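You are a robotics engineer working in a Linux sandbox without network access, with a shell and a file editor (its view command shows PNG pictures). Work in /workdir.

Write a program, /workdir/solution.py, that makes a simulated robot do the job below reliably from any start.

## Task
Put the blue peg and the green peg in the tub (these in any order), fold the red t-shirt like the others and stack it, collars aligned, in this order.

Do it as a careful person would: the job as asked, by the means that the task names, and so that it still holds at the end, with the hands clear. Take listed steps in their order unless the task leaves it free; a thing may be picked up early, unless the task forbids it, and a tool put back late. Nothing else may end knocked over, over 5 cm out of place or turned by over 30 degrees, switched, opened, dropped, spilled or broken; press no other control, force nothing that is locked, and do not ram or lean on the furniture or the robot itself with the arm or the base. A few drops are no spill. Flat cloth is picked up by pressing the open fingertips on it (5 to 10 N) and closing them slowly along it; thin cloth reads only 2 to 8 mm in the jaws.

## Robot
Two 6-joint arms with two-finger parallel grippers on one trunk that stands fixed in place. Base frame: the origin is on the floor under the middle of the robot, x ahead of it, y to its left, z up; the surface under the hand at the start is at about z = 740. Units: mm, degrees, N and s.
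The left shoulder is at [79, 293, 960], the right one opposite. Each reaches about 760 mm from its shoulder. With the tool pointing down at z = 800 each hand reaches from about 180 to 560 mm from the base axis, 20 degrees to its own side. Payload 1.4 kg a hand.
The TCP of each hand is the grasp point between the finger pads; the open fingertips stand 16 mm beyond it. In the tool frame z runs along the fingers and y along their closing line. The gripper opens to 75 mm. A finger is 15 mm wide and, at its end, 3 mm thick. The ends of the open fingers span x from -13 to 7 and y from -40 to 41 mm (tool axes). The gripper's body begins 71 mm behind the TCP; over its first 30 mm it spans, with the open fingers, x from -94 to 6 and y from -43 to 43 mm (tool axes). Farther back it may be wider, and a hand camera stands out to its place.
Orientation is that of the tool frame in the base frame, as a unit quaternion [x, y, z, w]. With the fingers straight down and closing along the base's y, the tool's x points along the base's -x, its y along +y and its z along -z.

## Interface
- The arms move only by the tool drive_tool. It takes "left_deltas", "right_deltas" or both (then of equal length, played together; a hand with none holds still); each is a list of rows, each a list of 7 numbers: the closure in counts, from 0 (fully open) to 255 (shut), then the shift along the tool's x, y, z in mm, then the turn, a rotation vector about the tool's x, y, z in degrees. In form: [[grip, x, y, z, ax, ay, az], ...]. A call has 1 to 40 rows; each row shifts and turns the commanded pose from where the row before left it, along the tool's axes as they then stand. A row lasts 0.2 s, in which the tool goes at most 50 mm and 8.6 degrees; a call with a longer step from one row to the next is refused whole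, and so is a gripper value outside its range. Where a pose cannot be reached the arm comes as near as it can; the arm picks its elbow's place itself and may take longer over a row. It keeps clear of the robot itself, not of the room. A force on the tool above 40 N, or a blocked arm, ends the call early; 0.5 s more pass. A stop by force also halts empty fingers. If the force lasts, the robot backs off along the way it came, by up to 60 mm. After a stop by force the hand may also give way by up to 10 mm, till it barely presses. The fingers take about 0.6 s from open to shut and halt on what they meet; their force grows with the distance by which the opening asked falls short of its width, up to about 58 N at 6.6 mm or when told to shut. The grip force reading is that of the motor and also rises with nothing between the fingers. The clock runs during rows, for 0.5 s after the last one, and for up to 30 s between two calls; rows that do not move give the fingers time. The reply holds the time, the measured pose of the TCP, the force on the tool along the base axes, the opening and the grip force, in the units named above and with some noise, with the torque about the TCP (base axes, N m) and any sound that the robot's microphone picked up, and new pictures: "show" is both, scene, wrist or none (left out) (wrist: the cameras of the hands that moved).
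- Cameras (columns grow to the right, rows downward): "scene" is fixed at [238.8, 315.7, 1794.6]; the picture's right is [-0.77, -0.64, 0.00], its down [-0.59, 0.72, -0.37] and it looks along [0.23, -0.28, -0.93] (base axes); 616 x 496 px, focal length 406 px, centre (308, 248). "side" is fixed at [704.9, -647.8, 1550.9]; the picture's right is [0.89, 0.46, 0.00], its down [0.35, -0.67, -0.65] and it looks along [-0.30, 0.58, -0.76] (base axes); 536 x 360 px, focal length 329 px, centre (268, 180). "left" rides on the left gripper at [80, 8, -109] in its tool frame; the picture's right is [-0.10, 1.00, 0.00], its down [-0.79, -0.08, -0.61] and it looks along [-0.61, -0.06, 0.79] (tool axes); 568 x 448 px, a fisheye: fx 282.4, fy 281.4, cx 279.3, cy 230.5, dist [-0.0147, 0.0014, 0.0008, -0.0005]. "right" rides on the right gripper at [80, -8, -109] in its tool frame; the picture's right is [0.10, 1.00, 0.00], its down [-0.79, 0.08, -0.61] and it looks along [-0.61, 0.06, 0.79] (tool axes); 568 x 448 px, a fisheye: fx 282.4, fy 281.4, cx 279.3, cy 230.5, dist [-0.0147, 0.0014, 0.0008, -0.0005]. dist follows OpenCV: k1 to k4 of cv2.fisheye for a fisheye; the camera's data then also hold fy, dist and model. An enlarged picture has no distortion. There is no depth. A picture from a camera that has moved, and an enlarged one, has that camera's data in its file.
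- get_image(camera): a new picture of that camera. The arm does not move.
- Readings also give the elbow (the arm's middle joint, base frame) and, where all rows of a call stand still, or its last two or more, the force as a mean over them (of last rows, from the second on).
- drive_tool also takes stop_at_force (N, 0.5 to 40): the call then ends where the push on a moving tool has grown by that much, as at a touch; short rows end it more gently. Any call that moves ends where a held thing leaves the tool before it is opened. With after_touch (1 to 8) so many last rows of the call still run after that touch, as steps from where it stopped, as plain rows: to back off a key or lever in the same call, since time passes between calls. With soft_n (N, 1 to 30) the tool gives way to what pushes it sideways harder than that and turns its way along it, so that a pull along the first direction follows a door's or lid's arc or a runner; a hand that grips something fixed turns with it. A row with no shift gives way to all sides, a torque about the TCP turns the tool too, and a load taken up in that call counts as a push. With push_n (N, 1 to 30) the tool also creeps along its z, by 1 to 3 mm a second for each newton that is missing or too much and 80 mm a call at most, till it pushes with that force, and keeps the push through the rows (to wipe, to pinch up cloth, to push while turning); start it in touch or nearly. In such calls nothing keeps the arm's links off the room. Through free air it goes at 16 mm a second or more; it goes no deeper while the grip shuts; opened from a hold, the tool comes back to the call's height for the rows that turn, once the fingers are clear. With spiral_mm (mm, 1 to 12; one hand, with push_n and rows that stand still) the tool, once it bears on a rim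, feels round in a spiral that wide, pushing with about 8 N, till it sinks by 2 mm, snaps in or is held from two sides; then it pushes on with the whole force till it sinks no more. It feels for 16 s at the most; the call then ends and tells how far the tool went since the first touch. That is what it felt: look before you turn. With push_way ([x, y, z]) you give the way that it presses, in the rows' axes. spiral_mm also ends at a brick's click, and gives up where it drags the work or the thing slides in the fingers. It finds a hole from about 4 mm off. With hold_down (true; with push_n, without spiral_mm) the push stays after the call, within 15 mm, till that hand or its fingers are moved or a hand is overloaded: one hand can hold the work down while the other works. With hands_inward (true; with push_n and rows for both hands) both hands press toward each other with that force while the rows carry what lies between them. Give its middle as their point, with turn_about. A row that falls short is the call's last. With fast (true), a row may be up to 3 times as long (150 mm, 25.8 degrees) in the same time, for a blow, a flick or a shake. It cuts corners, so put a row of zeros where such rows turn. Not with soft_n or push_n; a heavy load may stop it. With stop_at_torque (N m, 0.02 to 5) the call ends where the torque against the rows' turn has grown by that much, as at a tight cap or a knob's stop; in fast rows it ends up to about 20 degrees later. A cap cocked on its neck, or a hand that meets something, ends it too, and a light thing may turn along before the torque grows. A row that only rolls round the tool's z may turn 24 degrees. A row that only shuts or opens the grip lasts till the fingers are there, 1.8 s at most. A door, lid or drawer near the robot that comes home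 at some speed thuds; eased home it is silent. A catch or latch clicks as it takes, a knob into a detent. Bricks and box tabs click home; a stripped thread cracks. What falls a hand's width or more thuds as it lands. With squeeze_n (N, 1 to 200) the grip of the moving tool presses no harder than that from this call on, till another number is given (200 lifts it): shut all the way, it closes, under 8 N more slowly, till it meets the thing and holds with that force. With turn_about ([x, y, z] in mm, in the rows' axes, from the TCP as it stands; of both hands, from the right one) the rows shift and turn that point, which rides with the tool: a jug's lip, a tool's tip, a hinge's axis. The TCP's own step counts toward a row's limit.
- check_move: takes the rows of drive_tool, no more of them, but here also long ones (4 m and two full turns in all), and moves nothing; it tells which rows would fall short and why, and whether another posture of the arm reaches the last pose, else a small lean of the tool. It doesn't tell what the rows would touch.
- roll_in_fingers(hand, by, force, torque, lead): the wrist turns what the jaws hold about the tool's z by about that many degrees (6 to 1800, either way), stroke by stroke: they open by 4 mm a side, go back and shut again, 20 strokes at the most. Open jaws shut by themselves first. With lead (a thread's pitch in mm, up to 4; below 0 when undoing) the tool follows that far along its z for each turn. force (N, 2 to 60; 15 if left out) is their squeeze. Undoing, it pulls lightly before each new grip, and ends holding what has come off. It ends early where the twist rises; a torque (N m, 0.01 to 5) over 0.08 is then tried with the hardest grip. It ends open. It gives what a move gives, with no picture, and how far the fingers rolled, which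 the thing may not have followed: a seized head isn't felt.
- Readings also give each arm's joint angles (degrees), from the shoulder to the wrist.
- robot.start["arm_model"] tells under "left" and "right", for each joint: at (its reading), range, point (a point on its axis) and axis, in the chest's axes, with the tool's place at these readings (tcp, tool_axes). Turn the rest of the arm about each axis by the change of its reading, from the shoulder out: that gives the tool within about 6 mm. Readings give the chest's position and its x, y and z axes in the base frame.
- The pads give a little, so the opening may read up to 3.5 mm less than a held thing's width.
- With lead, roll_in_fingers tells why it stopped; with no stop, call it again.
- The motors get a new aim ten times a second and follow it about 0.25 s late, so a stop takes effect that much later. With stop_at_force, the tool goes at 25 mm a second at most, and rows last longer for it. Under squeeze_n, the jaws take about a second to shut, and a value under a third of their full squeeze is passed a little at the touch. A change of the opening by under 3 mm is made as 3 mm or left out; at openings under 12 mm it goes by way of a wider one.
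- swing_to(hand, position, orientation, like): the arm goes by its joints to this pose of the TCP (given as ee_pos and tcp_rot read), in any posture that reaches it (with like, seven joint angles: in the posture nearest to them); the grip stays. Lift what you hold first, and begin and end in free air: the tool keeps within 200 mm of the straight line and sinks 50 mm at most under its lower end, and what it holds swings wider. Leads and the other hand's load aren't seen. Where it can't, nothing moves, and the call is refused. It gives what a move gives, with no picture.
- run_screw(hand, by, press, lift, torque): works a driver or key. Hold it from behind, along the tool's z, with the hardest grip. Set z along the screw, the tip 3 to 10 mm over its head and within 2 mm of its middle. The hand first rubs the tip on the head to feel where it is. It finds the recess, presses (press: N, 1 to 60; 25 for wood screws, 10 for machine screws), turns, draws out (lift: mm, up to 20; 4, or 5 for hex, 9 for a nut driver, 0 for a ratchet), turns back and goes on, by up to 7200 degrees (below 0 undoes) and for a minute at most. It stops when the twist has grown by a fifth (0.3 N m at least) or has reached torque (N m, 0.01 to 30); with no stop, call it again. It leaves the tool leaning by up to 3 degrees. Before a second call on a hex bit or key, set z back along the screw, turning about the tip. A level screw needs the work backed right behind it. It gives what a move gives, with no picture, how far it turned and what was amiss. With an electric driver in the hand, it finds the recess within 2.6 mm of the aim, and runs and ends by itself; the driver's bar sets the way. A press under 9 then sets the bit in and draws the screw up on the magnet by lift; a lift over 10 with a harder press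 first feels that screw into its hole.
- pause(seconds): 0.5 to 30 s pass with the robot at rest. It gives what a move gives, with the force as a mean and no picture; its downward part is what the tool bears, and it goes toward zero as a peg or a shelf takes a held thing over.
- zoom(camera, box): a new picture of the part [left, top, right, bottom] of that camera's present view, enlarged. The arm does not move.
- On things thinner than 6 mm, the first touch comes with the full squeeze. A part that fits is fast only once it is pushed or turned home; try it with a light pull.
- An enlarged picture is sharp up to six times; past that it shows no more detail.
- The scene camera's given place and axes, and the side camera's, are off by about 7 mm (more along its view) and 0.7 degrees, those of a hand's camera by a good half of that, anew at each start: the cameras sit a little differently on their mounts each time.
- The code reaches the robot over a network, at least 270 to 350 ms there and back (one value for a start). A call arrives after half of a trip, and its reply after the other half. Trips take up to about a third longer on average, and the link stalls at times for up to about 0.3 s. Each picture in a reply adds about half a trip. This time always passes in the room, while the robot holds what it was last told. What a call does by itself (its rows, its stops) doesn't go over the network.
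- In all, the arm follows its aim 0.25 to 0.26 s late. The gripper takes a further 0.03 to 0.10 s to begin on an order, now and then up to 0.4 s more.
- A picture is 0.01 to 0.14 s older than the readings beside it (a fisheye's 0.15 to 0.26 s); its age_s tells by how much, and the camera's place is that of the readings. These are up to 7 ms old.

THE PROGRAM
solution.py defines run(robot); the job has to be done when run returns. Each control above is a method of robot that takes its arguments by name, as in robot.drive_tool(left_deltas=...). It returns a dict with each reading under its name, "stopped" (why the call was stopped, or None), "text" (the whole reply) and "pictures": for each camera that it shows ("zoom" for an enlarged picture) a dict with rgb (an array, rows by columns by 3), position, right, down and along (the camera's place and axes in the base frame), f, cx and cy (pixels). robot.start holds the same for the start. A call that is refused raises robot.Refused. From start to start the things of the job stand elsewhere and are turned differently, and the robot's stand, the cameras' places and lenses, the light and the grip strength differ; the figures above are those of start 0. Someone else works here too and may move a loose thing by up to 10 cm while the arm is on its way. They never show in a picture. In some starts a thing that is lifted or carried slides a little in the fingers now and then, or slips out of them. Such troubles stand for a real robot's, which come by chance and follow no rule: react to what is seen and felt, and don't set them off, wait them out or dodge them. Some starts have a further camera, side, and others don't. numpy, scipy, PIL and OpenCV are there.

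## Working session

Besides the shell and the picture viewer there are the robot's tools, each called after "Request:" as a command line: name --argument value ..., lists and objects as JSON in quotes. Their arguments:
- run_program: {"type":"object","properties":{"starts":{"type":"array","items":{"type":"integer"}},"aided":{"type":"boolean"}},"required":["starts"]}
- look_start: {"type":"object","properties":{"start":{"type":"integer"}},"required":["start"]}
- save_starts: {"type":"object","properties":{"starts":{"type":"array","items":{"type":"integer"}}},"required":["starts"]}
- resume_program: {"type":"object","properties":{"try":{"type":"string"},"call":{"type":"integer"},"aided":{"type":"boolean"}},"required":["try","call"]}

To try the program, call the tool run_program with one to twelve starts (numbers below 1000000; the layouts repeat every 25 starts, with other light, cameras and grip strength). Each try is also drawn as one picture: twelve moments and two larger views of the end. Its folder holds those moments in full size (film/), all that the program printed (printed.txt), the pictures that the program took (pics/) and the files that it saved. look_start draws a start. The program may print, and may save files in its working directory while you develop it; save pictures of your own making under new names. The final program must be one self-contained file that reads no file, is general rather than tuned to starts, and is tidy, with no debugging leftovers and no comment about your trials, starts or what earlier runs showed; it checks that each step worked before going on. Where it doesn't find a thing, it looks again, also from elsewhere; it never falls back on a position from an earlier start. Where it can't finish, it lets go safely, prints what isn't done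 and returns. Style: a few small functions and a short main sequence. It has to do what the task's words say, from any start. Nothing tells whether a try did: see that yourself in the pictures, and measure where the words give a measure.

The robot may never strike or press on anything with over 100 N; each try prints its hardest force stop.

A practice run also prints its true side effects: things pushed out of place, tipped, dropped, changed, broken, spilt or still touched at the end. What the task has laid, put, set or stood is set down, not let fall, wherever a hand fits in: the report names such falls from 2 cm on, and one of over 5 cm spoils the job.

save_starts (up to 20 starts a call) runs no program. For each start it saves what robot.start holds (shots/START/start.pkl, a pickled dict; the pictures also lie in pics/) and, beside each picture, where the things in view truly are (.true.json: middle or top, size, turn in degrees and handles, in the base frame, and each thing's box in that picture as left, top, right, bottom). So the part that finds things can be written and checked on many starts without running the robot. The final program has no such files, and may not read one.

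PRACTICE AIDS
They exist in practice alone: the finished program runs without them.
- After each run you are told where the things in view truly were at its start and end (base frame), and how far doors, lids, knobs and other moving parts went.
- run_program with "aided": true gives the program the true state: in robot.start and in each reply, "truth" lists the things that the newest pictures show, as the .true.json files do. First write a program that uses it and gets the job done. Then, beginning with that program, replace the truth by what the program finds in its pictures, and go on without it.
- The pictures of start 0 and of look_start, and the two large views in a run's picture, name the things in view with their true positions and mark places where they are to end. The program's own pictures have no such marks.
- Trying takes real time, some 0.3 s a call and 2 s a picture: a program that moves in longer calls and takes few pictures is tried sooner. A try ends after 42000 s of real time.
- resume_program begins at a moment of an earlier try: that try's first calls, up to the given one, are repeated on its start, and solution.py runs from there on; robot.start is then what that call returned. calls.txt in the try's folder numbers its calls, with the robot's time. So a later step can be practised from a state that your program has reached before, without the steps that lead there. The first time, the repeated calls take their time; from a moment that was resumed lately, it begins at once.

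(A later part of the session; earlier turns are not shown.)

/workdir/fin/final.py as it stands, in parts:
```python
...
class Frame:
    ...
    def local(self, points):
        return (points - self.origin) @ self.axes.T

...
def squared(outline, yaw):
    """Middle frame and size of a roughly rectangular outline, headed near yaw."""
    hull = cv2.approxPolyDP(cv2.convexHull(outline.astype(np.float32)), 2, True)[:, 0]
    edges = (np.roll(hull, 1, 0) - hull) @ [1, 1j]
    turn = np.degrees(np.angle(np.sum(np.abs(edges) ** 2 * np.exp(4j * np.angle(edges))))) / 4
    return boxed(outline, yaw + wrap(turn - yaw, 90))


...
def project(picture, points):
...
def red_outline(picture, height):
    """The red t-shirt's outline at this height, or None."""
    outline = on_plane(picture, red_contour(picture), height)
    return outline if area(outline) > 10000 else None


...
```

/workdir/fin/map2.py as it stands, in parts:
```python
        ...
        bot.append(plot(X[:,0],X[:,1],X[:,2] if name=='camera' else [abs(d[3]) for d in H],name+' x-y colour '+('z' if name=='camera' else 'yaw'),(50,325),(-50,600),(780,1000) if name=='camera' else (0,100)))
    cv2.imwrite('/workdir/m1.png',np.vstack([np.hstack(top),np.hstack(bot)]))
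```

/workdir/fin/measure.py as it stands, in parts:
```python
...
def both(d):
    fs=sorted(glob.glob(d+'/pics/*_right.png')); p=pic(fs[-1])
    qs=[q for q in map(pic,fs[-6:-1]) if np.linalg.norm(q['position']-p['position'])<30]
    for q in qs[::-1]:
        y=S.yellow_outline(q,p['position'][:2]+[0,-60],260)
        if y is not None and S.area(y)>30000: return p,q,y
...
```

Request:
run_program --starts '[318,320,333,334,335,336,337,338,339,340,341,342]'

```text
start 318: the program ran to its end; ended at 484 s after 192 calls; force stops 0; side effects: none; picture: runs/050_start318/film.png
truly, at the start (base frame, mm): blue peg middle [518.0, 447.0, 747.0], turned 166.0 degrees; peg tub top [710.0, -178.0, 744.0], turned -81.0 degrees; green peg middle [384.0, 469.0, 747.0], turned 164.0 degrees; red t-shirt middle [482.0, 82.0, 742.0], its own corners (two of the hem, then the upper outer ends) [[701.0, 265.0, 742.0], [725.0, -68.0, 742.0], [386.0, -179.0, 743.0], [349.0, 325.0, 743.0]], the middle of its top edge [280.0, 67.0, 742.0], 100% lying open; folded yellow t-shirt middle [355.0, -360.0, 771.0], turned -108.0 degrees; folded blue t-shirt middle [361.0, -369.0, 750.0], turned -110.0 degrees
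truly, at the end (base frame, mm): blue peg middle [723.0, -182.0, 751.0], turned 96.0 degrees; peg tub top [710.0, -178.0, 744.0], turned -81.0 degrees; green peg middle [745.0, -188.0, 753.0], turned 97.0 degrees; red t-shirt middle [346.0, -357.0, 797.0], its own corners (two of the hem, then the upper outer ends) [[415.0, -358.0, 791.0], [405.0, -351.0, 790.0], [387.0, -311.0, 808.0], [376.0, -298.0, 800.0]], the middle of its top edge [449.0, -396.0, 783.0], 23% lying open; white test lead middle [312.0, -564.0, 743.0]; red test lead middle [312.0, -666.0, 743.0]; folded yellow t-shirt middle [354.0, -355.0, 771.0], turned -108.0 degrees; white test plug middle [430.0, -588.0, 746.0], turned -90.0 degrees; white test plug middle [430.0, -540.0, 746.0], turned -90.0 degrees; red test plug middle [430.0, -642.0, 746.0], turned -90.0 degrees; folded blue t-shirt middle [360.0, -365.0, 750.0], turned -111.0 degrees; red test plug middle [430.0, -690.0, 746.0], turned -90.0 degrees; brown test plug middle [431.0, -744.0, 746.0], turned -90.0 degrees
done: blue peg into the tub
done: green peg into the tub
done: fold the red t-shirt
overhang at the crease, right, collar and left edges (mm): [-2. -8.  4. -2.]
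done: stack it neatly

start 320: the program ran to its end; ended at 450 s after 190 calls; force stops 0; side effects: none; picture: runs/050_start320/film.png
truly, at the start (base frame, mm): blue peg middle [350.0, 427.0, 747.0], turned 121.0 degrees; peg tub top [555.0, -299.0, 744.0], turned -53.0 degrees; green peg middle [516.0, 455.0, 747.0], turned -161.0 degrees; red t-shirt middle [396.0, 93.0, 742.0], its own corners (two of the hem, then the upper outer ends) [[596.0, 296.0, 742.0], [652.0, -32.0, 742.0], [326.0, -175.0, 743.0], [240.0, 322.0, 743.0]], the middle of its top edge [196.0, 58.0, 742.0], 100% lying open; folded yellow t-shirt middle [280.0, -342.0, 771.0], turned -93.0 degrees; folded blue t-shirt middle [290.0, -353.0, 750.0], turned -95.0 degrees; tub middle [555.0, -299.0, 765.0], turned -53.0 degrees
truly, at the end (base frame, mm): blue peg middle [556.0, -292.0, 751.0], turned -65.0 degrees; peg tub top [555.0, -299.0, 744.0], turned -53.0 degrees; green peg middle [553.0, -296.0, 766.0], turned 116.0 degrees; red t-shirt middle [269.0, -346.0, 795.0], its own corners (two of the hem, then the upper outer ends) [[336.0, -334.0, 790.0], [333.0, -345.0, 788.0], [297.0, -290.0, 802.0], [301.0, -295.0, 793.0]], the middle of its top edge [385.0, -354.0, 783.0], 25% lying open; white test lead middle [262.0, -564.0, 743.0]; red test lead middle [262.0, -666.0, 743.0]; white test plug middle [380.0, -588.0, 746.0], turned -90.0 degrees; white test plug middle [380.0, -540.0, 746.0], turned -90.0 degrees; folded yellow t-shirt middle [277.0, -342.0, 771.0], turned -92.0 degrees; red test plug middle [380.0, -642.0, 746.0], turned -90.0 degrees; folded blue t-shirt middle [288.0, -352.0, 750.0], turned -94.0 degrees; red test plug middle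 [380.0, -690.0, 746.0], turned -90.0 degrees; brown test plug middle [381.0, -744.0, 746.0], turned -90.0 degrees
done: blue peg into the tub
done: green peg into the tub
done: fold the red t-shirt
overhang at the crease, right, collar and left edges (mm): [ -2.   6.   8. -12.]
done: stack it neatly

start 333: the program ran to its end; ended at 469 s after 192 calls; force stops 0; side effects: none; picture: runs/050_start333/film.png
truly, at the start (base frame, mm): blue peg middle [493.0, 428.0, 747.0], turned 6.0 degrees; peg tub top [552.0, -446.0, 744.0], turned -110.0 degrees; green peg middle [461.0, 305.0, 747.0], turned -68.0 degrees; red t-shirt middle [426.0, -4.0, 742.0], its own corners (two of the hem, then the upper outer ends) [[647.0, 176.0, 742.0], [667.0, -156.0, 742.0], [327.0, -263.0, 743.0], [296.0, 240.0, 743.0]], the middle of its top edge [223.0, -17.0, 742.0], 100% lying open; black key stem middle [320.0, 795.0, 764.0], turned -90.0 degrees; brass contact rail middle [385.0, 777.0, 755.0], turned -90.0 degrees; black key stem middle [320.0, 830.0, 764.0], turned -90.0 degrees; black key stem middle [320.0, 865.0, 764.0], turned -90.0 degrees; folded yellow t-shirt middle [291.0, -449.0, 771.0], turned -78.0 degrees; black key stem middle [320.0, 900.0, 764.0], turned -90.0 degrees; folded blue t-shirt middle [305.0, -448.0, 750.0], turned -80.0 degrees
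truly, at the end (base frame, mm): blue peg middle [558.0, -463.0, 751.0], turned -103.0 degrees; peg tub top [552.0, -446.0, 744.0], turned -110.0 degrees; green peg middle [560.0, -457.0, 766.0], turned -101.0 degrees; red t-shirt middle [282.0, -453.0, 793.0], its own corners (two of the hem, then the upper outer ends) [[340.0, -411.0, 792.0], [355.0, -466.0, 792.0], [302.0, -391.0, 796.0], [321.0, -490.0, 792.0]], the middle of its top edge [401.0, -442.0, 783.0], 29% lying open; white test lead middle [262.0, -664.0, 743.0]; folded yellow t-shirt middle [291.0, -449.0, 771.0], turned -78.0 degrees; folded blue t-shirt middle [305.0, -448.0, 750.0], turned -80.0 degrees; red test lead middle [262.0, -766.0, 743.0]; white test plug middle [380.0, -640.0, 746.0], turned -90.0 degrees; white test plug middle [380.0, -688.0, 746.0], turned -90.0 degrees; brass contact rail middle [385.0, 777.0, 755.0], turned -90.0 degrees; red test plug middle [380.0, -742.0, 746.0], turned -90.0 degrees; red test plug middle [380.0, -790.0, 746.0], turned -90.0 degrees; brown test plug middle [381.0, -844.0, 746.0], turned -90.0 degrees
done: blue peg into the tub
done: green peg into the tub
done: fold the red t-shirt
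overhang at the crease, right, collar and left edges (mm): [ 3. 15. 17.  8.]
done: stack it neatly

start 334: the program ran to its end; ended at 470 s after 194 calls; force stops 0; side effects: none; picture: runs/050_start334/film.png
truly, at the start (base frame, mm): blue peg middle [570.0, 273.0, 747.0], turned -163.0 degrees; peg tub top [615.0, -415.0, 744.0], turned -60.0 degrees; green peg middle [419.0, 371.0, 747.0], turned 84.0 degrees; red t-shirt middle [446.0, 11.0, 742.0], its own corners (two of the hem, then the upper outer ends) [[680.0, 174.0, 742.0], [675.0, -159.0, 742.0], [327.0, -239.0, 743.0], [335.0, 265.0, 743.0]], the middle of its top edge [243.0, 14.0, 742.0], 100% lying open; black key stem middle [370.0, 795.0, 764.0], turned -90.0 degrees; brass contact rail middle [435.0, 777.0, 755.0], turned -90.0 degrees; folded yellow t-shirt middle [311.0, -453.0, 771.0], turned -92.0 degrees; black key stem middle [370.0, 830.0, 764.0], turned -90.0 degrees; folded blue t-shirt middle [322.0, -463.0, 750.0], turned -94.0 degrees
truly, at the end (base frame, mm): blue peg middle [631.0, -411.0, 751.0], turned 103.0 degrees; peg tub top [615.0, -415.0, 744.0], turned -60.0 degrees; green peg middle [629.0, -415.0, 766.0], turned -88.0 degrees; red t-shirt middle [299.0, -451.0, 794.0], its own corners (two of the hem, then the upper outer ends) [[366.0, -435.0, 795.0], [354.0, -461.0, 790.0], [331.0, -391.0, 801.0], [337.0, -364.0, 794.0]], the middle of its top edge [413.0, -459.0, 783.0], 26% lying open; folded yellow t-shirt middle [311.0, -450.0, 771.0], turned -92.0 degrees; white test lead middle [312.0, -664.0, 743.0]; folded blue t-shirt middle [321.0, -460.0, 750.0], turned -95.0 degrees; red test lead middle [312.0, -766.0, 743.0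]; white test plug middle [430.0, -640.0, 746.0], turned -90.0 degrees; white test plug middle [430.0, -688.0, 746.0], turned -90.0 degrees; red test plug middle [430.0, -742.0, 746.0], turned -90.0 degrees; red test plug middle [430.0, -790.0, 746.0], turned -90.0 degrees
done: blue peg into the tub
done: green peg into the tub
done: fold the red t-shirt
overhang at the crease, right, collar and left edges (mm): [ 5. -0.  6.  3.]
done: stack it neatly

start 335: the program ran to its end; ended at 454 s after 193 calls; force stops 0; side effects: none; picture: runs/050_start335/film.png
truly, at the start (base frame, mm): blue peg middle [411.0, 264.0, 747.0], turned 144.0 degrees; peg tub top [611.0, -296.0, 744.0], turned -98.0 degrees; green peg middle [559.0, 330.0, 747.0], turned 132.0 degrees; red t-shirt middle [453.0, 11.0, 742.0], its own corners (two of the hem, then the upper outer ends) [[663.0, 204.0, 742.0], [702.0, -127.0, 742.0], [368.0, -253.0, 743.0], [309.0, 249.0, 743.0]], the middle of its top edge [252.0, -12.0, 742.0], 100% lying open; folded yellow t-shirt middle [342.0, -431.0, 771.0], turned -84.0 degrees; black key stem middle [370.0, 795.0, 764.0], turned -90.0 degrees; folded blue t-shirt middle [356.0, -434.0, 750.0], turned -86.0 degrees; tub middle [611.0, -296.0, 765.0], turned -98.0 degrees; brass contact rail middle [435.0, 777.0, 755.0], turned -90.0 degrees; black key stem middle [370.0, 830.0, 764.0], turned -90.0 degrees
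truly, at the end (base frame, mm): blue peg middle [623.0, -308.0, 751.0], turned 91.0 degrees; peg tub top [611.0, -296.0, 744.0], turned -98.0 degrees; green peg middle [626.0, -300.0, 766.0], turned 92.0 degrees; red t-shirt middle [330.0, -430.0, 797.0], its own corners (two of the hem, then the upper outer ends) [[394.0, -403.0, 788.0], [407.0, -430.0, 787.0], [348.0, -367.0, 813.0], [344.0, -363.0, 796.0]], the middle of its top edge [442.0, -419.0, 783.0], 25% lying open; white test lead middle [312.0, -664.0, 743.0]; folded yellow t-shirt middle [340.0, -426.0, 771.0], turned -85.0 degrees; red test lead middle [312.0, -766.0, 743.0]; folded blue t-shirt middle [354.0, -431.0, 750.0], turned -88.0 degrees; white test plug middle [430.0, -640.0, 746.0], turned -90.0 degrees; white test plug middle [430.0, -688.0, 746.0], turned -90.0 degrees; red test plug middle [430.0, -742.0, 746.0], turned -90.0 degrees; brass contact rail middle [435.0, 777.0, 755.0], turned -90.0 degrees; red test plug middle [430.0, -790.0, 746.0], turned -90.0 degrees
done: blue peg into the tub
done: green peg into the tub
done: fold the red t-shirt
overhang at the crease, right, collar and left edges (mm): [ 1. -5.  5. -4.]
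done: stack it neatly

start 336: the program ran to its end; ended at 481 s after 198 calls; force stops 0; side effects: none; picture: runs/050_start336/film.png
truly, at the start (base frame, mm): blue peg middle [496.0, 265.0, 747.0], turned 33.0 degrees; peg tub top [700.0, -394.0, 744.0], turned -102.0 degrees; green peg middle [516.0, 401.0, 747.0], turned 175.0 degrees; red t-shirt middle [473.0, 36.0, 742.0], its own corners (two of the hem, then the upper outer ends) [[696.0, 214.0, 742.0], [713.0, -119.0, 742.0], [371.0, -222.0, 743.0], [345.0, 282.0, 743.0]], the middle of its top edge [270.0, 25.0, 742.0], 100% lying open; folded yellow t-shirt middle [327.0, -391.0, 771.0], turned -79.0 degrees; folded blue t-shirt middle [340.0, -390.0, 750.0], turned -82.0 degrees
truly, at the end (base frame, mm): blue peg middle [731.0, -414.0, 751.0], turned 75.0 degrees; peg tub top [700.0, -394.0, 744.0], turned -102.0 degrees; green peg middle [695.0, -405.0, 751.0], turned 66.0 degrees; red t-shirt middle [313.0, -393.0, 795.0], its own corners (two of the hem, then the upper outer ends) [[387.0, -347.0, 790.0], [370.0, -368.0, 791.0], [327.0, -341.0, 808.0], [305.0, -304.0, 787.0]], the middle of its top edge [422.0, -383.0, 783.0], 25% lying open; white test lead middle [312.0, -664.0, 743.0]; folded yellow t-shirt middle [326.0, -387.0, 771.0], turned -80.0 degrees; red test lead middle [312.0, -766.0, 743.0]; folded blue t-shirt middle [339.0, -386.0, 750.0], turned -83.0 degrees; white test plug middle [430.0, -640.0, 746.0], turned -90.0 degrees; white test plug middle [430.0, -688.0, 746.0], turned -90.0 degrees; red test plug middle [430.0, -742.0, 746.0], turned -90.0 degrees; red test plug middle [430.0, -790.0, 746.0], turned -90.0 degrees
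done: blue peg into the tub
done: green peg into the tub
done: fold the red t-shirt
overhang at the crease, right, collar and left edges (mm): [ 2.  3.  3. -1.]
done: stack it neatly

start 337: the program ran to its end; ended at 506 s after 194 calls; force stops 0; side effects: none; picture: runs/050_start337/film.png
truly, at the start (base frame, mm): blue peg middle [476.0, 258.0, 747.0], turned -121.0 degrees; peg tub top [635.0, -388.0, 744.0], turned -109.0 degrees; green peg middle [372.0, 262.0, 747.0], turned 29.0 degrees; red t-shirt middle [386.0, -73.0, 742.0], its own corners (two of the hem, then the upper outer ends) [[616.0, 95.0, 742.0], [619.0, -237.0, 742.0], [273.0, -326.0, 743.0], [269.0, 178.0, 743.0]], the middle of its top edge [183.0, -75.0, 742.0], 100% lying open; black key stem middle [320.0, 745.0, 764.0], turned -90.0 degrees; brass contact rail middle [385.0, 727.0, 755.0], turned -90.0 degrees; black key stem middle [320.0, 780.0, 764.0], turned -90.0 degrees; black key stem middle [320.0, 815.0, 764.0], turned -90.0 degrees
truly, at the end (base frame, mm): blue peg middle [659.0, -403.0, 751.0], turned -114.0 degrees; peg tub top [635.0, -388.0, 744.0], turned -109.0 degrees; green peg middle [637.0, -393.0, 753.0], turned 76.0 degrees; red t-shirt middle [285.0, -502.0, 793.0], its own corners (two of the hem, then the upper outer ends) [[346.0, -435.0, 791.0], [353.0, -494.0, 788.0], [361.0, -502.0, 793.0], [332.0, -546.0, 796.0]], the middle of its top edge [383.0, -439.0, 783.0], 28% lying open; folded yellow t-shirt middle [290.0, -488.0, 771.0], turned -67.0 degrees; white test lead middle [262.0, -714.0, 743.0]; folded blue t-shirt middle [302.0, -491.0, 750.0], turned -70.0 degrees; red test lead middle [262.0, -816.0,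 743.0]; white test plug middle [380.0, -690.0, 746.0], turned -90.0 degrees; brass contact rail middle [385.0, 727.0, 755.0], turned -90.0 degrees; white test plug middle [380.0, -738.0, 746.0], turned -90.0 degrees; red test plug middle [380.0, -792.0, 746.0], turned -90.0 degrees; red test plug middle [380.0, -840.0, 746.0], turned -90.0 degrees
done: blue peg into the tub
done: green peg into the tub
done: fold the red t-shirt
overhang at the crease, right, collar and left edges (mm): [ 8. 13. 15. -6.]
done: stack it neatly

start 338: the program ran to its end; ended at 472 s after 191 calls; force stops 0; side effects: none; picture: runs/050_start338/film.png
truly, at the start (base frame, mm): blue peg middle [484.0, 214.0, 747.0], turned 177.0 degrees; peg tub top [632.0, -313.0, 744.0], turned -68.0 degrees; green peg middle [415.0, 438.0, 747.0], turned 52.0 degrees; red t-shirt middle [422.0, 5.0, 742.0], its own corners (two of the hem, then the upper outer ends) [[644.0, 183.0, 742.0], [662.0, -149.0, 742.0], [320.0, -253.0, 743.0], [294.0, 251.0, 743.0]], the middle of its top edge [219.0, -6.0, 742.0], 100% lying open; black key stem middle [370.0, 795.0, 764.0], turned -90.0 degrees; folded yellow t-shirt middle [329.0, -399.0, 771.0], turned -76.0 degrees; brass contact rail middle [435.0, 777.0, 755.0], turned -90.0 degrees; black key stem middle [370.0, 830.0, 764.0], turned -90.0 degrees; folded blue t-shirt middle [342.0, -397.0, 750.0], turned -79.0 degrees; black key stem middle [370.0, 865.0, 764.0], turned -90.0 degrees
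truly, at the end (base frame, mm): blue peg middle [650.0, -304.0, 751.0], turned 101.0 degrees; peg tub top [632.0, -313.0, 744.0], turned -68.0 degrees; green peg middle [625.0, -306.0, 753.0], turned -82.0 degrees; red t-shirt middle [318.0, -407.0, 795.0], its own corners (two of the hem, then the upper outer ends) [[370.0, -382.0, 793.0], [371.0, -399.0, 790.0], [339.0, -339.0, 796.0], [363.0, -437.0, 791.0]], the middle of its top edge [432.0, -384.0, 783.0], 26% lying open; white test lead middle [312.0, -664.0, 743.0]; folded yellow t-shirt middle [328.0, -397.0, 771.0], turned -76.0 degrees; red test lead middle [312.0, -766.0, 743.0]; folded blue t-shirt middle [342.0, -396.0, 750.0], turned -79.0 degrees; white test plug middle [430.0, -640.0, 746.0], turned -90.0 degrees; white test plug middle [430.0, -688.0, 746.0], turned -90.0 degrees; red test plug middle [430.0, -742.0, 746.0], turned -90.0 degrees; red test plug middle [430.0, -790.0, 746.0], turned -90.0 degrees
done: blue peg into the tub
done: green peg into the tub
done: fold the red t-shirt
overhang at the crease, right, collar and left edges (mm): [  5.   8.   9. -13.]
done: stack it neatly

start 339: the program ran to its end; ended at 458 s after 189 calls; force stops 0; side effects: none; picture: runs/050_start339/film.png
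truly, at the start (base frame, mm): blue peg middle [447.0, 382.0, 747.0], turned -128.0 degrees; peg tub top [592.0, -258.0, 744.0], turned -72.0 degrees; green peg middle [313.0, 463.0, 747.0], turned -126.0 degrees; red t-shirt middle [410.0, 142.0, 742.0], its own corners (two of the hem, then the upper outer ends) [[607.0, 348.0, 742.0], [668.0, 20.0, 742.0], [343.0, -127.0, 743.0], [252.0, 369.0, 743.0]], the middle of its top edge [211.0, 105.0, 742.0], 100% lying open; folded yellow t-shirt middle [308.0, -305.0, 771.0], turned -106.0 degrees; folded blue t-shirt middle [315.0, -315.0, 750.0], turned -109.0 degrees; tub middle [592.0, -258.0, 765.0], turned -72.0 degrees
truly, at the end (base frame, mm): blue peg middle [604.0, -242.0, 751.0], turned 91.0 degrees; peg tub top [592.0, -258.0, 744.0], turned -72.0 degrees; green peg middle [602.0, -248.0, 766.0], turned 90.0 degrees; red t-shirt middle [301.0, -295.0, 796.0], its own corners (two of the hem, then the upper outer ends) [[380.0, -289.0, 795.0], [356.0, -301.0, 792.0], [345.0, -242.0, 811.0], [362.0, -243.0, 792.0]], the middle of its top edge [409.0, -326.0, 783.0], 25% lying open; white test lead middle [262.0, -564.0, 743.0]; red test lead middle [262.0, -666.0, 743.0]; white test plug middle [380.0, -588.0, 746.0], turned -90.0 degrees; white test plug middle [380.0, -540.0, 746.0], turned -90.0 degrees; red test plug middle [380.0, -642.0, 746.0], turned -90.0 degrees; red test plug middle [380.0, -690.0, 746.0], turned -90.0 degrees; brown test plug middle [381.0, -744.0, 746.0], turned -90.0 degrees; folded yellow t-shirt middle [306.0, -301.0, 771.0], turned -106.0 degrees; folded blue t-shirt middle [313.0, -312.0, 750.0], turned -109.0 degrees
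done: blue peg into the tub
done: green peg into the tub
done: fold the red t-shirt
overhang at the crease, right, collar and left edges (mm): [-2. -5.  5. -0.]
done: stack it neatly

start 340: the program ran to its end; ended at 487 s after 200 calls; force stops 0; side effects: none; picture: runs/050_start340/film.png
truly, at the start (base frame, mm): blue peg middle [489.0, 326.0, 747.0], turned 152.0 degrees; peg tub top [617.0, -341.0, 744.0], turned -93.0 degrees; green peg middle [564.0, 201.0, 747.0], turned -34.0 degrees; red t-shirt middle [475.0, -46.0, 742.0], its own corners (two of the hem, then the upper outer ends) [[705.0, 123.0, 742.0], [708.0, -210.0, 742.0], [363.0, -300.0, 743.0], [358.0, 205.0, 743.0]], the middle of its top edge [272.0, -48.0, 742.0], 100% lying open; black key stem middle [370.0, 745.0, 764.0], turned -90.0 degrees; brass contact rail middle [435.0, 727.0, 755.0], turned -90.0 degrees; folded yellow t-shirt middle [341.0, -475.0, 771.0], turned -103.0 degrees; black key stem middle [370.0, 780.0, 764.0], turned -90.0 degrees; folded blue t-shirt middle [349.0, -487.0, 750.0], turned -106.0 degrees; tub middle [617.0, -341.0, 765.0], turned -93.0 degrees; black key stem middle [370.0, 815.0, 764.0], turned -90.0 degrees
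truly, at the end (base frame, mm): blue peg middle [643.0, -335.0, 751.0], turned -97.0 degrees; peg tub top [617.0, -341.0, 744.0], turned -93.0 degrees; green peg middle [619.0, -334.0, 753.0], turned 84.0 degrees; red t-shirt middle [327.0, -471.0, 796.0], its own corners (two of the hem, then the upper outer ends) [[411.0, -460.0, 787.0], [374.0, -491.0, 790.0], [383.0, -521.0, 783.0], [335.0, -509.0, 807.0]], the middle of its top edge [436.0, -486.0, 783.0], 25% lying open; folded yellow t-shirt middle [341.0, -474.0, 771.0], turned -103.0 degrees; white test lead middle [312.0, -714.0, 743.0]; folded blue t-shirt middle [349.0, -486.0, 750.0], turned -106.0 degrees; red test lead middle [312.0, -816.0, 743.0]; white test plug middle [430.0, -690.0, 746.0], turned -90.0 degrees; white test plug middle [430.0, -738.0, 746.0], turned -90.0 degrees; red test plug middle [430.0, -792.0, 746.0], turned -90.0 degrees
done: blue peg into the tub
done: green peg into the tub
done: fold the red t-shirt
overhang at the crease, right, collar and left edges (mm): [-0. -3.  5.  4.]
done: stack it neatly

start 341: the program ran to its end; ended at 482 s after 200 calls; force stops 0; side effects: none; picture: runs/050_start341/film.png
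truly, at the start (base frame, mm): blue peg middle [354.0, 276.0, 747.0], turned -125.0 degrees; peg tub top [645.0, -387.0, 744.0], turned -99.0 degrees; green peg middle [455.0, 241.0, 747.0], turned 87.0 degrees; red t-shirt middle [456.0, -66.0, 742.0], its own corners (two of the hem, then the upper outer ends) [[664.0, 129.0, 742.0], [707.0, -201.0, 742.0], [374.0, -331.0, 743.0], [310.0, 170.0, 743.0]], the middle of its top edge [255.0, -92.0, 742.0], 100% lying open; black key stem middle [370.0, 745.0, 764.0], turned -90.0 degrees; folded yellow t-shirt middle [337.0, -460.0, 771.0], turned -76.0 degrees; brass contact rail middle [435.0, 727.0, 755.0], turned -90.0 degrees; folded blue t-shirt middle [350.0, -459.0, 750.0], turned -79.0 degrees; black key stem middle [370.0, 780.0, 764.0], turned -90.0 degrees; black key stem middle [370.0, 815.0, 764.0], turned -90.0 degrees
truly, at the end (base frame, mm): blue peg middle [664.0, -378.0, 751.0], turned 79.0 degrees; peg tub top [645.0, -388.0, 744.0], turned -99.0 degrees; green peg middle [658.0, -382.0, 766.0], turned -99.0 degrees; red t-shirt middle [325.0, -477.0, 795.0], its own corners (two of the hem, then the upper outer ends) [[389.0, -453.0, 788.0], [338.0, -463.0, 797.0], [412.0, -500.0, 783.0], [373.0, -523.0, 802.0]], the middle of its top edge [434.0, -435.0, 783.0], 27% lying open; folded yellow t-shirt middle [336.0, -460.0, 771.0], turned -76.0 degrees; white test lead middle [312.0, -714.0, 743.0]; folded blue t-shirt middle [350.0, -458.0, 750.0], turned -79.0 degrees; red test lead middle [312.0, -816.0, 743.0]; white test plug middle [430.0, -690.0, 746.0], turned -90.0 degrees; white test plug middle [430.0, -738.0, 746.0], turned -90.0 degrees; red test plug middle [430.0, -792.0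, 746.0], turned -90.0 degrees
done: blue peg into the tub
trouble: the peg is not in the jaws
done: green peg into the tub
done: fold the red t-shirt
overhang at the crease, right, collar and left edges (mm): [ 9.  8. 11. -6.]
done: stack it neatly

start 342: the program ran to its end; ended at 443 s after 190 calls; force stops 0; side effects: none; picture: runs/050_start342/film.png
truly, at the start (base frame, mm): blue peg middle [372.0, 359.0, 747.0], turned 165.0 degrees; peg tub top [622.0, -328.0, 744.0], turned -78.0 degrees; green peg middle [510.0, 343.0, 747.0], turned -125.0 degrees; red t-shirt middle [472.0, 55.0, 742.0], its own corners (two of the hem, then the upper outer ends) [[694.0, 233.0, 742.0], [712.0, -99.0, 742.0], [370.0, -203.0, 743.0], [344.0, 301.0, 743.0]], the middle of its top edge [269.0, 44.0, 742.0], 100% lying open; folded yellow t-shirt middle [386.0, -397.0, 771.0], turned -92.0 degrees; folded blue t-shirt middle [396.0, -407.0, 750.0], turned -94.0 degrees
truly, at the end (base frame, mm): blue peg middle [648.0, -315.0, 751.0], turned -81.0 degrees; peg tub top [622.0, -328.0, 744.0], turned -78.0 degrees; green peg middle [628.0, -322.0, 751.0], turned 100.0 degrees; red t-shirt middle [375.0, -390.0, 796.0], its own corners (two of the hem, then the upper outer ends) [[438.0, -364.0, 788.0], [454.0, -434.0, 785.0], [414.0, -328.0, 808.0], [415.0, -318.0, 793.0]], the middle of its top edge [487.0, -403.0, 783.0], 25% lying open; white test lead middle [362.0, -614.0, 743.0]; red test lead middle [362.0, -716.0, 743.0]; folded yellow t-shirt middle [386.0, -397.0, 771.0], turned -92.0 degrees; folded blue t-shirt middle [396.0, -407.0, 750.0], turned -94.0 degrees; white test plug middle [480.0, -590.0, 746.0], turned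 -90.0 degrees; white test plug middle [480.0, -638.0, 746.0], turned -90.0 degrees; red test plug middle [480.0, -692.0, 746.0], turned -90.0 degrees
done: blue peg into the tub
done: green peg into the tub
done: fold the red t-shirt
overhang at the crease, right, collar and left edges (mm): [3. 0. 8. 3.]
done: stack it neatly
```

```bash
cd /workdir/fin; cmp final.py ../solution.py && echo same; cat measure.py; python3 measure.py 050
```

```text
same
import sys,glob,numpy as np,cv2
from finals import S,pic
np.set_printoptions(precision=0,suppress=True,linewidth=200)
def both(d):
    fs=sorted(glob.glob(d+'/pics/*_right.png')); p=pic(fs[-1])
    qs=[q for q in map(pic,fs[-6:-1]) if np.linalg.norm(q['position']-p['position'])<30]
    for q in qs[::-1]:
        y=S.yellow_outline(q,p['position'][:2]+[0,-60],260)
        if y is not None and S.area(y)>30000: return p,q,y
if __name__=='__main__':
    ims=[]
    for d in sorted(glob.glob(f'/workdir/runs/{sys.argv[1]}_start*'),key=lambda d:int(d.split('start')[-1])):
        n=d.split('start')[-1]
        try: p,q,y=both(d); assert S.red_outline(p,793) is not None and 'overhang' in open(d+'/printed.txt').read()
        except Exception: print(n,'no view'); continue
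        f,size=max((S.squared(y,a) for a in (0,90)),key=lambda b:b[1][0]); r=f.local(S.red_outline(p,793)); Y=f.local(y)
        over=np.r_[Y.min(0)-r.min(0),r.max(0)-Y.max(0)]
        side=lambda s:np.array([np.max(s*r[abs(r[:,0]-u)<5,1],initial=0) for u in (-90,-50,-10,30,60,80)])
        print(n,'pile',size,'red',np.ptp(r,axis=0),'over rear/right/front/left',over,'yaw %.0f'%S.squared(r,0)[0].yaw,'L',side(1),'R',side(-1))
        k=np.arange(165,-165,-.85); X=f.origin+np.dstack(np.meshgrid(k,k,indexing='ij'))@f.axes
        im=cv2.remap(p['rgb'],S.project(p,np.dstack([X,np.full(X.shape[:2],793)])).astype(np.float32),None,1)[:,:,::-1].copy()
        im=np.clip(im*(190/np.percentile(im[100:290,100:290,2],90)),0,255).astype(np.uint8)
        cv2.polylines(im,[((165-Y[:,::-1])/.85).astype(np.int32)],True,(0,255,255),1); cv2.putText(im,n,(5,22),0,.8,(255,255,255),2); ims.append(im)
    while len(ims)%4: ims.append(ims[0]*0)
    cv2.imwrite('/workdir/m0.png',np.vstack([np.hstack(ims[i:i+4]) for i in range(0,len(ims),4)]))
318 pile [216. 176.] red [219. 168.] over rear/right/front/left [-0. -6.  4. -2.] yaw 1 L [65. 69. 69. 82. 84. 68.] R [61. 70. 73. 75. 80. 82.]
320 pile [223. 184.] red [231. 178.] over rear/right/front/left [  1.   7.   6. -13.] yaw 0 L [74. 78. 75. 74. 75. 77.] R [91. 88. 94. 98. 97. 92.]
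333 pile [219. 181.] red [240. 207.] over rear/right/front/left [ 3. 15. 18. 10.] yaw -2 L [ 97. 101.  99.  95.  93.  74.] R [ 93.  97. 101. 105. 106. 102.]
334 pile [216. 178.] red [228. 183.] over rear/right/front/left [4. 4. 8. 1.] yaw 3 L [73. 76. 81. 89. 86. 81.] R [88. 88. 93. 92. 90. 88.]
335 pile [221. 182.] red [229. 176.] over rear/right/front/left [ 2. -3.  6. -4.] yaw 2 L [73. 70. 73. 78. 81. 84.] R [81. 86. 88. 87. 89. 89.]
336 pile [215. 175.] red [222. 179.] over rear/right/front/left [ 3.  5.  4. -2.] yaw -1 L [73. 70. 86. 78. 85. 70.] R [84. 89. 91. 91. 92. 92.]
337 pile [222. 186.] red [247. 194.] over rear/right/front/left [10. 14. 15. -5.] yaw 5 L [69. 78. 82. 85. 86. 87.] R [ 99. 102. 107. 105. 101. 100.]
338 pile [217. 180.] red [233. 179.] over rear/right/front/left [  6.   9.  10. -10.] yaw -0 L [73. 80. 79. 74. 77. 78.] R [90. 95. 99. 97. 96. 94.]
339 pile [225. 184.] red [230. 180.] over rear/right/front/left [ 0. -3.  5. -1.] yaw 2 L [89. 88. 86. 89. 91. 90.] R [87. 86. 89. 84. 82. 78.]
340 pile [217. 181.] red [224. 183.] over rear/right/front/left [ 1. -2.  6.  4.] yaw 4 L [74. 79. 90. 94. 93. 90.] R [82. 88. 85. 84. 84. 86.]
341 pile [215. 181.] red [236. 184.] over rear/right/front/left [ 9.  8. 12. -5.] yaw 3 L [70. 75. 78. 81. 85. 85.] R [93. 97. 99. 98. 96. 95.]
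342 pile [217. 179.] red [227. 183.] over rear/right/front/left [3. 2. 7. 2.] yaw -0 L [84. 84. 83. 91. 90. 91.] R [79. 82. 85. 90. 91. 90.]
```

View /workdir/m0.png

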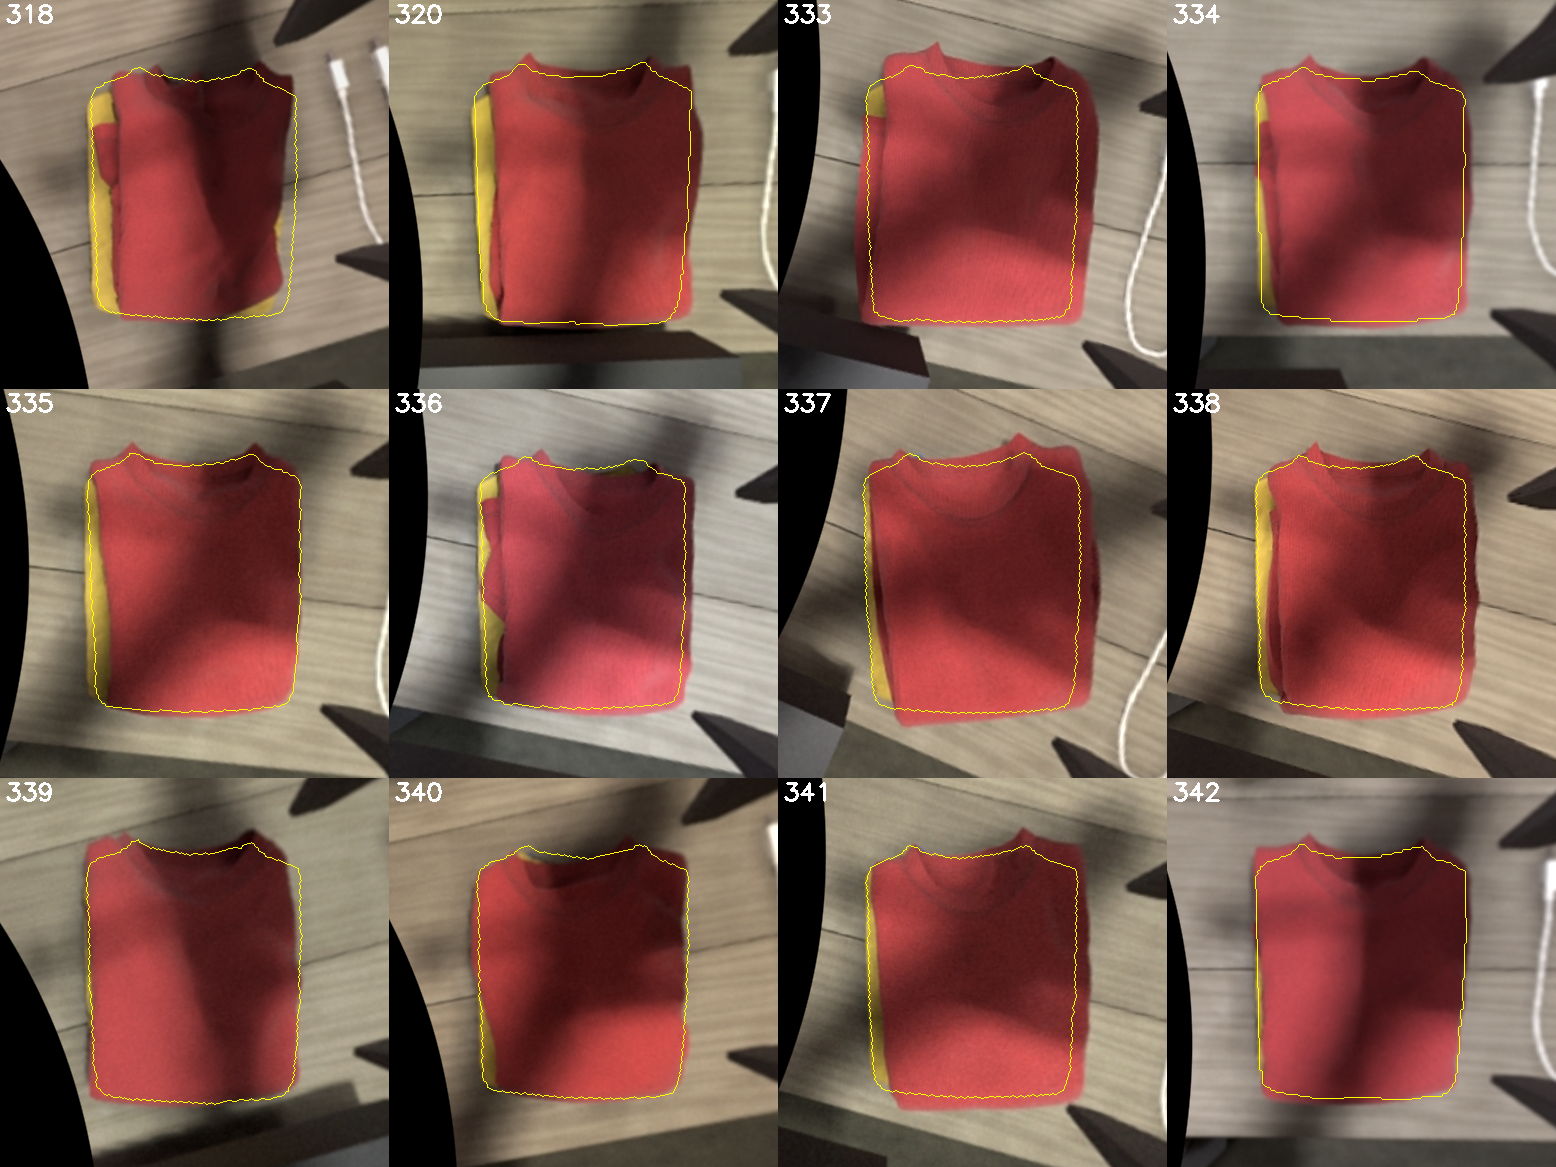

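```bash
cd /workdir; ls runs/050_start333 runs/050_start333/film; ls runs/050_start333/pics | tail -14; cat fin/finals.py | head -30; echo; grep -n "" runs/050_start341/calls.txt | sed -n 45,100p | cut -c1-170
```

```text
runs/050_start333:
calls.txt
film
film.png
pics
printed.txt
solution.py

runs/050_start333/film:
00_0s.png
01_25s.png
02_49s.png
03_69s.png
04_96s.png
05_130s.png
06_166s.png
07_211s.png
08_265s.png
09_313s.png
10_399s.png
11_469s.png
180_zoom.json
180_zoom.png
182_right.json
182_right.png
184_zoom.json
184_zoom.png
185_zoom.json
185_zoom.png
186_zoom.json
186_zoom.png
207_zoom.json
207_zoom.png
231_right.json
231_right.png
import sys,glob,json,importlib.util,numpy as np,cv2
sp=importlib.util.spec_from_file_location('S','/workdir/fin/final.py'); S=importlib.util.module_from_spec(sp); sp.loader.exec_module(S)
def pic(f):
    p=json.load(open(f[:-4]+'.json')); p={k:(np.array(v) if isinstance(v,list) else v) for k,v in p.items()}; p['rgb']=cv2.imread(f)[:,:,::-1].copy(); return p
def ortho(p,c,z,rad=165,s=0.85):
    rgb,_=S.top_view(p,c,rad,z,s); return np.ascontiguousarray(rgb[::-1,::-1,::-1])
if __name__=='__main__':
    ims=[]
    for d in sorted(glob.glob(f'/workdir/runs/{sys.argv[1]}_start*'),key=lambda d:int(d.split('start')[-1])):
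        p=pic(sorted(glob.glob(d+'/pics/*_right.png'))[-1]); o=S.red_outline(p,800)
        im=ortho(p,S.centroid(o) if o is not None else p['position'][:2],795); cv2.putText(im,d.split('start')[-1],(5,22),0,.8,(255,255,255),2); ims.append(im)
    while len(ims)%4: ims.append(ims[0]*0)
    cv2.imwrite('/workdir/m0.png',np.vstack([np.hstack(ims[i:i+4]) for i in range(0,len(ims),4)]))

45:45 122.8 s drive_tool
46:46 124.8 s drive_tool
47:47 126.7 s swing_to
48:48 127.1 s zoom
49:49 127.8 s zoom
50:50 132.8 s swing_to
51:51 137.1 s drive_tool
52:52 139.6 s drive_tool
53:53 144.3 s drive_tool
54:54 146.2 s drive_tool
55:55 148.0 s drive_tool
56:56 149.3 s drive_tool
57:57 151.4 s swing_to
58:58 151.8 s zoom
59:59 152.4 s zoom
60:60 157.1 s swing_to
61:61 161.7 s drive_tool
62:62 164.2 s drive_tool
63:63 168.7 s drive_tool
64:64 170.5 s drive_tool
65:65 174.8 s drive_tool
66:66 177.4 s drive_tool
67:67 179.3 s drive_tool
68:68 180.5 s drive_tool
69:69 182.9 s swing_to
70:70 183.2 s zoom
71:71 183.8 s zoom
72:72 188.9 s swing_to
73:73 191.4 s drive_tool
74:74 193.8 s drive_tool
75:75 195.3 s drive_tool
76:76 199.8 s drive_tool
77:77 201.4 s drive_tool
78:78 211.0 s drive_tool
79:79 216.2 s drive_tool
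80:80 218.8 s drive_tool
81:81 220.7 s drive_tool
82:82 222.7 s drive_tool
83:83 224.7 s swing_to
84:84 225.0 s zoom
85:85 226.8 s swing_to
86:86 230.3 s drive_tool
87:87 232.0 s swing_to
88:88 232.3 s zoom
89:89 232.8 s zoom
90:90 233.3 s zoom
91:91 236.1 s swing_to
92:92 238.3 s swing_to
93:93 241.2 s drive_tool
94:94 243.8 s drive_tool
95:95 246.5 s drive_tool
96:96 247.9 s drive_tool
97:97 250.4 s swing_to
98:98 252.7 s swing_to
99:99 253.0 s zoom
100:100 255.7 s swing_to
```

```bash
cd /workdir/fin; cat > close.py <<'E'
import sys,glob,numpy as np,cv2
from finals import S,pic
from measure import both
np.set_printoptions(precision=0,suppress=True,linewidth=220)
ims=[]
for n in sys.argv[1:]:
    d=f'/workdir/runs/050_start{n}'
    p,q,y=both(d)
    f,size=max((S.squared(y,a) for a in (0,90)),key=lambda b:b[1][0]); Y=f.local(y)
    print(n,'camera',p['position'],'in pile frame',f.local(p['position'][:2]),'pile',size)
    for h in (785,790,795,800):
        r=S.red_outline(p,h); own,sz=S.squared(r,f.yaw); R=own.local(r)
        w=[np.ptp(R[abs(R[:,0]-u)<4,1]) for u in range(-90,91,15)]
        l=[np.ptp(R[abs(R[:,1]-v)<4,0]) for v in range(-70,71,14)]
        print('  h',h,'own box',sz,'minus pile',sz-size,'widths',np.array(w),'lengths',np.array(l))
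    k=np.arange(150,-150,-.4); X=f.origin+np.dstack(np.meshgrid(k,k,indexing='ij'))@f.axes
    im=cv2.remap(p['rgb'],S.project(p,np.dstack([X,np.full(X.shape[:2],793)])).astype(np.float32),None,cv2.INTER_CUBIC)[:,:,::-1].astype(float)
    im=(255*np.clip(im/np.percentile(im[200:550,200:550,2],97),0,1)**0.6*0.92).astype(np.uint8)
    for t in range(-140,141,10):
        c=int((150-t)/.4); cv2.line(im,(c,735),(c,750 if t%50 else 720),(255,255,255),1); cv2.line(im,(0,c),(12 if t%50 else 28,c),(255,255,255),1)
    cv2.putText(im,n,(35,28),0,.9,(255,255,255),2); ims.append(im)
cv2.imwrite('/workdir/m1.png',np.vstack([np.hstack(ims[i:i+2]) for i in range(0,len(ims),2)]))
E
python3 close.py 333 337 336 318
```

```text
333 camera [ 278. -365. 1114.] in pile frame [25. 77.] pile [219. 181.]
  h 785 own box [248. 208.] minus pile [29. 27.] widths [195. 199. 202. 203. 206. 204. 203. 204. 202. 202. 203. 181. 180.] lengths [227. 229. 225. 224. 224. 226. 231. 234. 244. 236. 237.]
  h 790 own box [244. 205.] minus pile [25. 24.] widths [192. 196. 198. 200. 201. 202. 199. 200. 199. 199. 200. 179. 176.] lengths [223. 226. 222. 221. 221. 223. 227. 230. 240. 233. 233.]
  h 795 own box [240. 201.] minus pile [21. 20.] widths [189. 193. 195. 197. 198. 199. 196. 197. 196. 196. 196. 176. 173.] lengths [219. 224. 218. 218. 218. 219. 224. 228. 237. 229. 230.]
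  h 800 own box [237. 198.] minus pile [18. 17.] widths [186. 189. 192. 194. 195. 196. 193. 194. 193. 194. 193. 173. 171.] lengths [216. 220. 215. 214. 214. 216. 220. 224. 232. 226. 225.]
337 camera [ 284. -412. 1116.] in pile frame [22. 81.] pile [222. 186.]
  h 785 own box [244. 195.] minus pile [22. 10.] widths [175. 178. 183. 188. 192. 194. 195. 195. 192. 191. 192. 190. 185.] lengths [224. 230. 241. 236. 231. 229. 228. 228. 229. 233. 237.]
  h 790 own box [240. 192.] minus pile [18.  7.] widths [171. 176. 180. 185. 189. 191. 192. 192. 189. 188. 189. 186. 182.] lengths [220. 226. 238. 233. 228. 226. 225. 224. 226. 231. 233.]
  h 795 own box [236. 189.] minus pile [14.  4.] widths [168. 172. 177. 181. 186. 188. 189. 189. 186. 186. 186. 183. 179.] lengths [217. 221. 234. 230. 225. 222. 221. 221. 222. 228. 229.]
  h 800 own box [233. 187.] minus pile [11.  1.] widths [165. 169. 174. 179. 183. 185. 186. 186. 184. 183. 183. 181. 176.] lengths [213. 217. 230. 226. 221. 219. 218. 218. 219. 226. 224.]
336 camera [ 320. -311. 1115.] in pile frame [12. 73.] pile [215. 175.]
  h 785 own box [226. 184.] minus pile [11.  9.] widths [160. 165. 165. 162. 168. 180. 181. 177. 175. 179. 182. 172. 167.] lengths [207. 214. 209. 207. 208. 209. 210. 212. 221. 212. 212.]
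  h 790 own box [223. 181.] minus pile [8. 6.] widths [157. 162. 163. 159. 165. 177. 178. 174. 172. 176. 179. 165. 165.] lengths [202. 211. 206. 204. 205. 206. 207. 210. 218. 208. 209.]
  h 795 own box [220. 179.] minus pile [5. 3.] widths [155. 160. 161. 157. 162. 174. 175. 171. 171. 173. 177. 162. 161.] lengths [197. 208. 202. 201. 202. 203. 205. 207. 214. 205. 205.]
  h 800 own box [216. 176.] minus pile [1. 0.] widths [153. 157. 158. 155. 159. 172. 173. 169. 167. 171. 175. 158. 159.] lengths [193. 204. 201. 197. 199. 200. 201. 205. 211. 202. 202.]
318 camera [ 340. -279. 1114.] in pile frame [-40.  65.] pile [216. 176.]
  h 785 own box [223. 173.] minus pile [ 8. -3.] widths [136. 145. 143. 140. 140. 144. 147. 157. 160. 164. 170. 153. 155.] lengths [191. 206. 205. 206. 206. 215. 207. 220. 213. 215. 202.]
  h 790 own box [220. 171.] minus pile [ 4. -6.] widths [133. 143. 141. 138. 138. 141. 145. 154. 158. 162. 167. 150. 153.] lengths [188. 203. 201. 203. 203. 212. 205. 217. 210. 211. 191.]
  h 795 own box [217. 168.] minus pile [ 1. -8.] widths [128. 140. 139. 136. 135. 139. 142. 152. 155. 160. 164. 148. 151.] lengths [185. 200. 198. 200. 201. 209. 201. 214. 206. 208. 180.]
  h 800 own box [213. 165.] minus pile [ -2. -11.] widths [122. 138. 137. 134. 132. 137. 140. 150. 153. 158. 161. 147. 148.] lengths [178. 197. 195. 197. 198. 206. 199. 210. 203. 205. 139.]
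```

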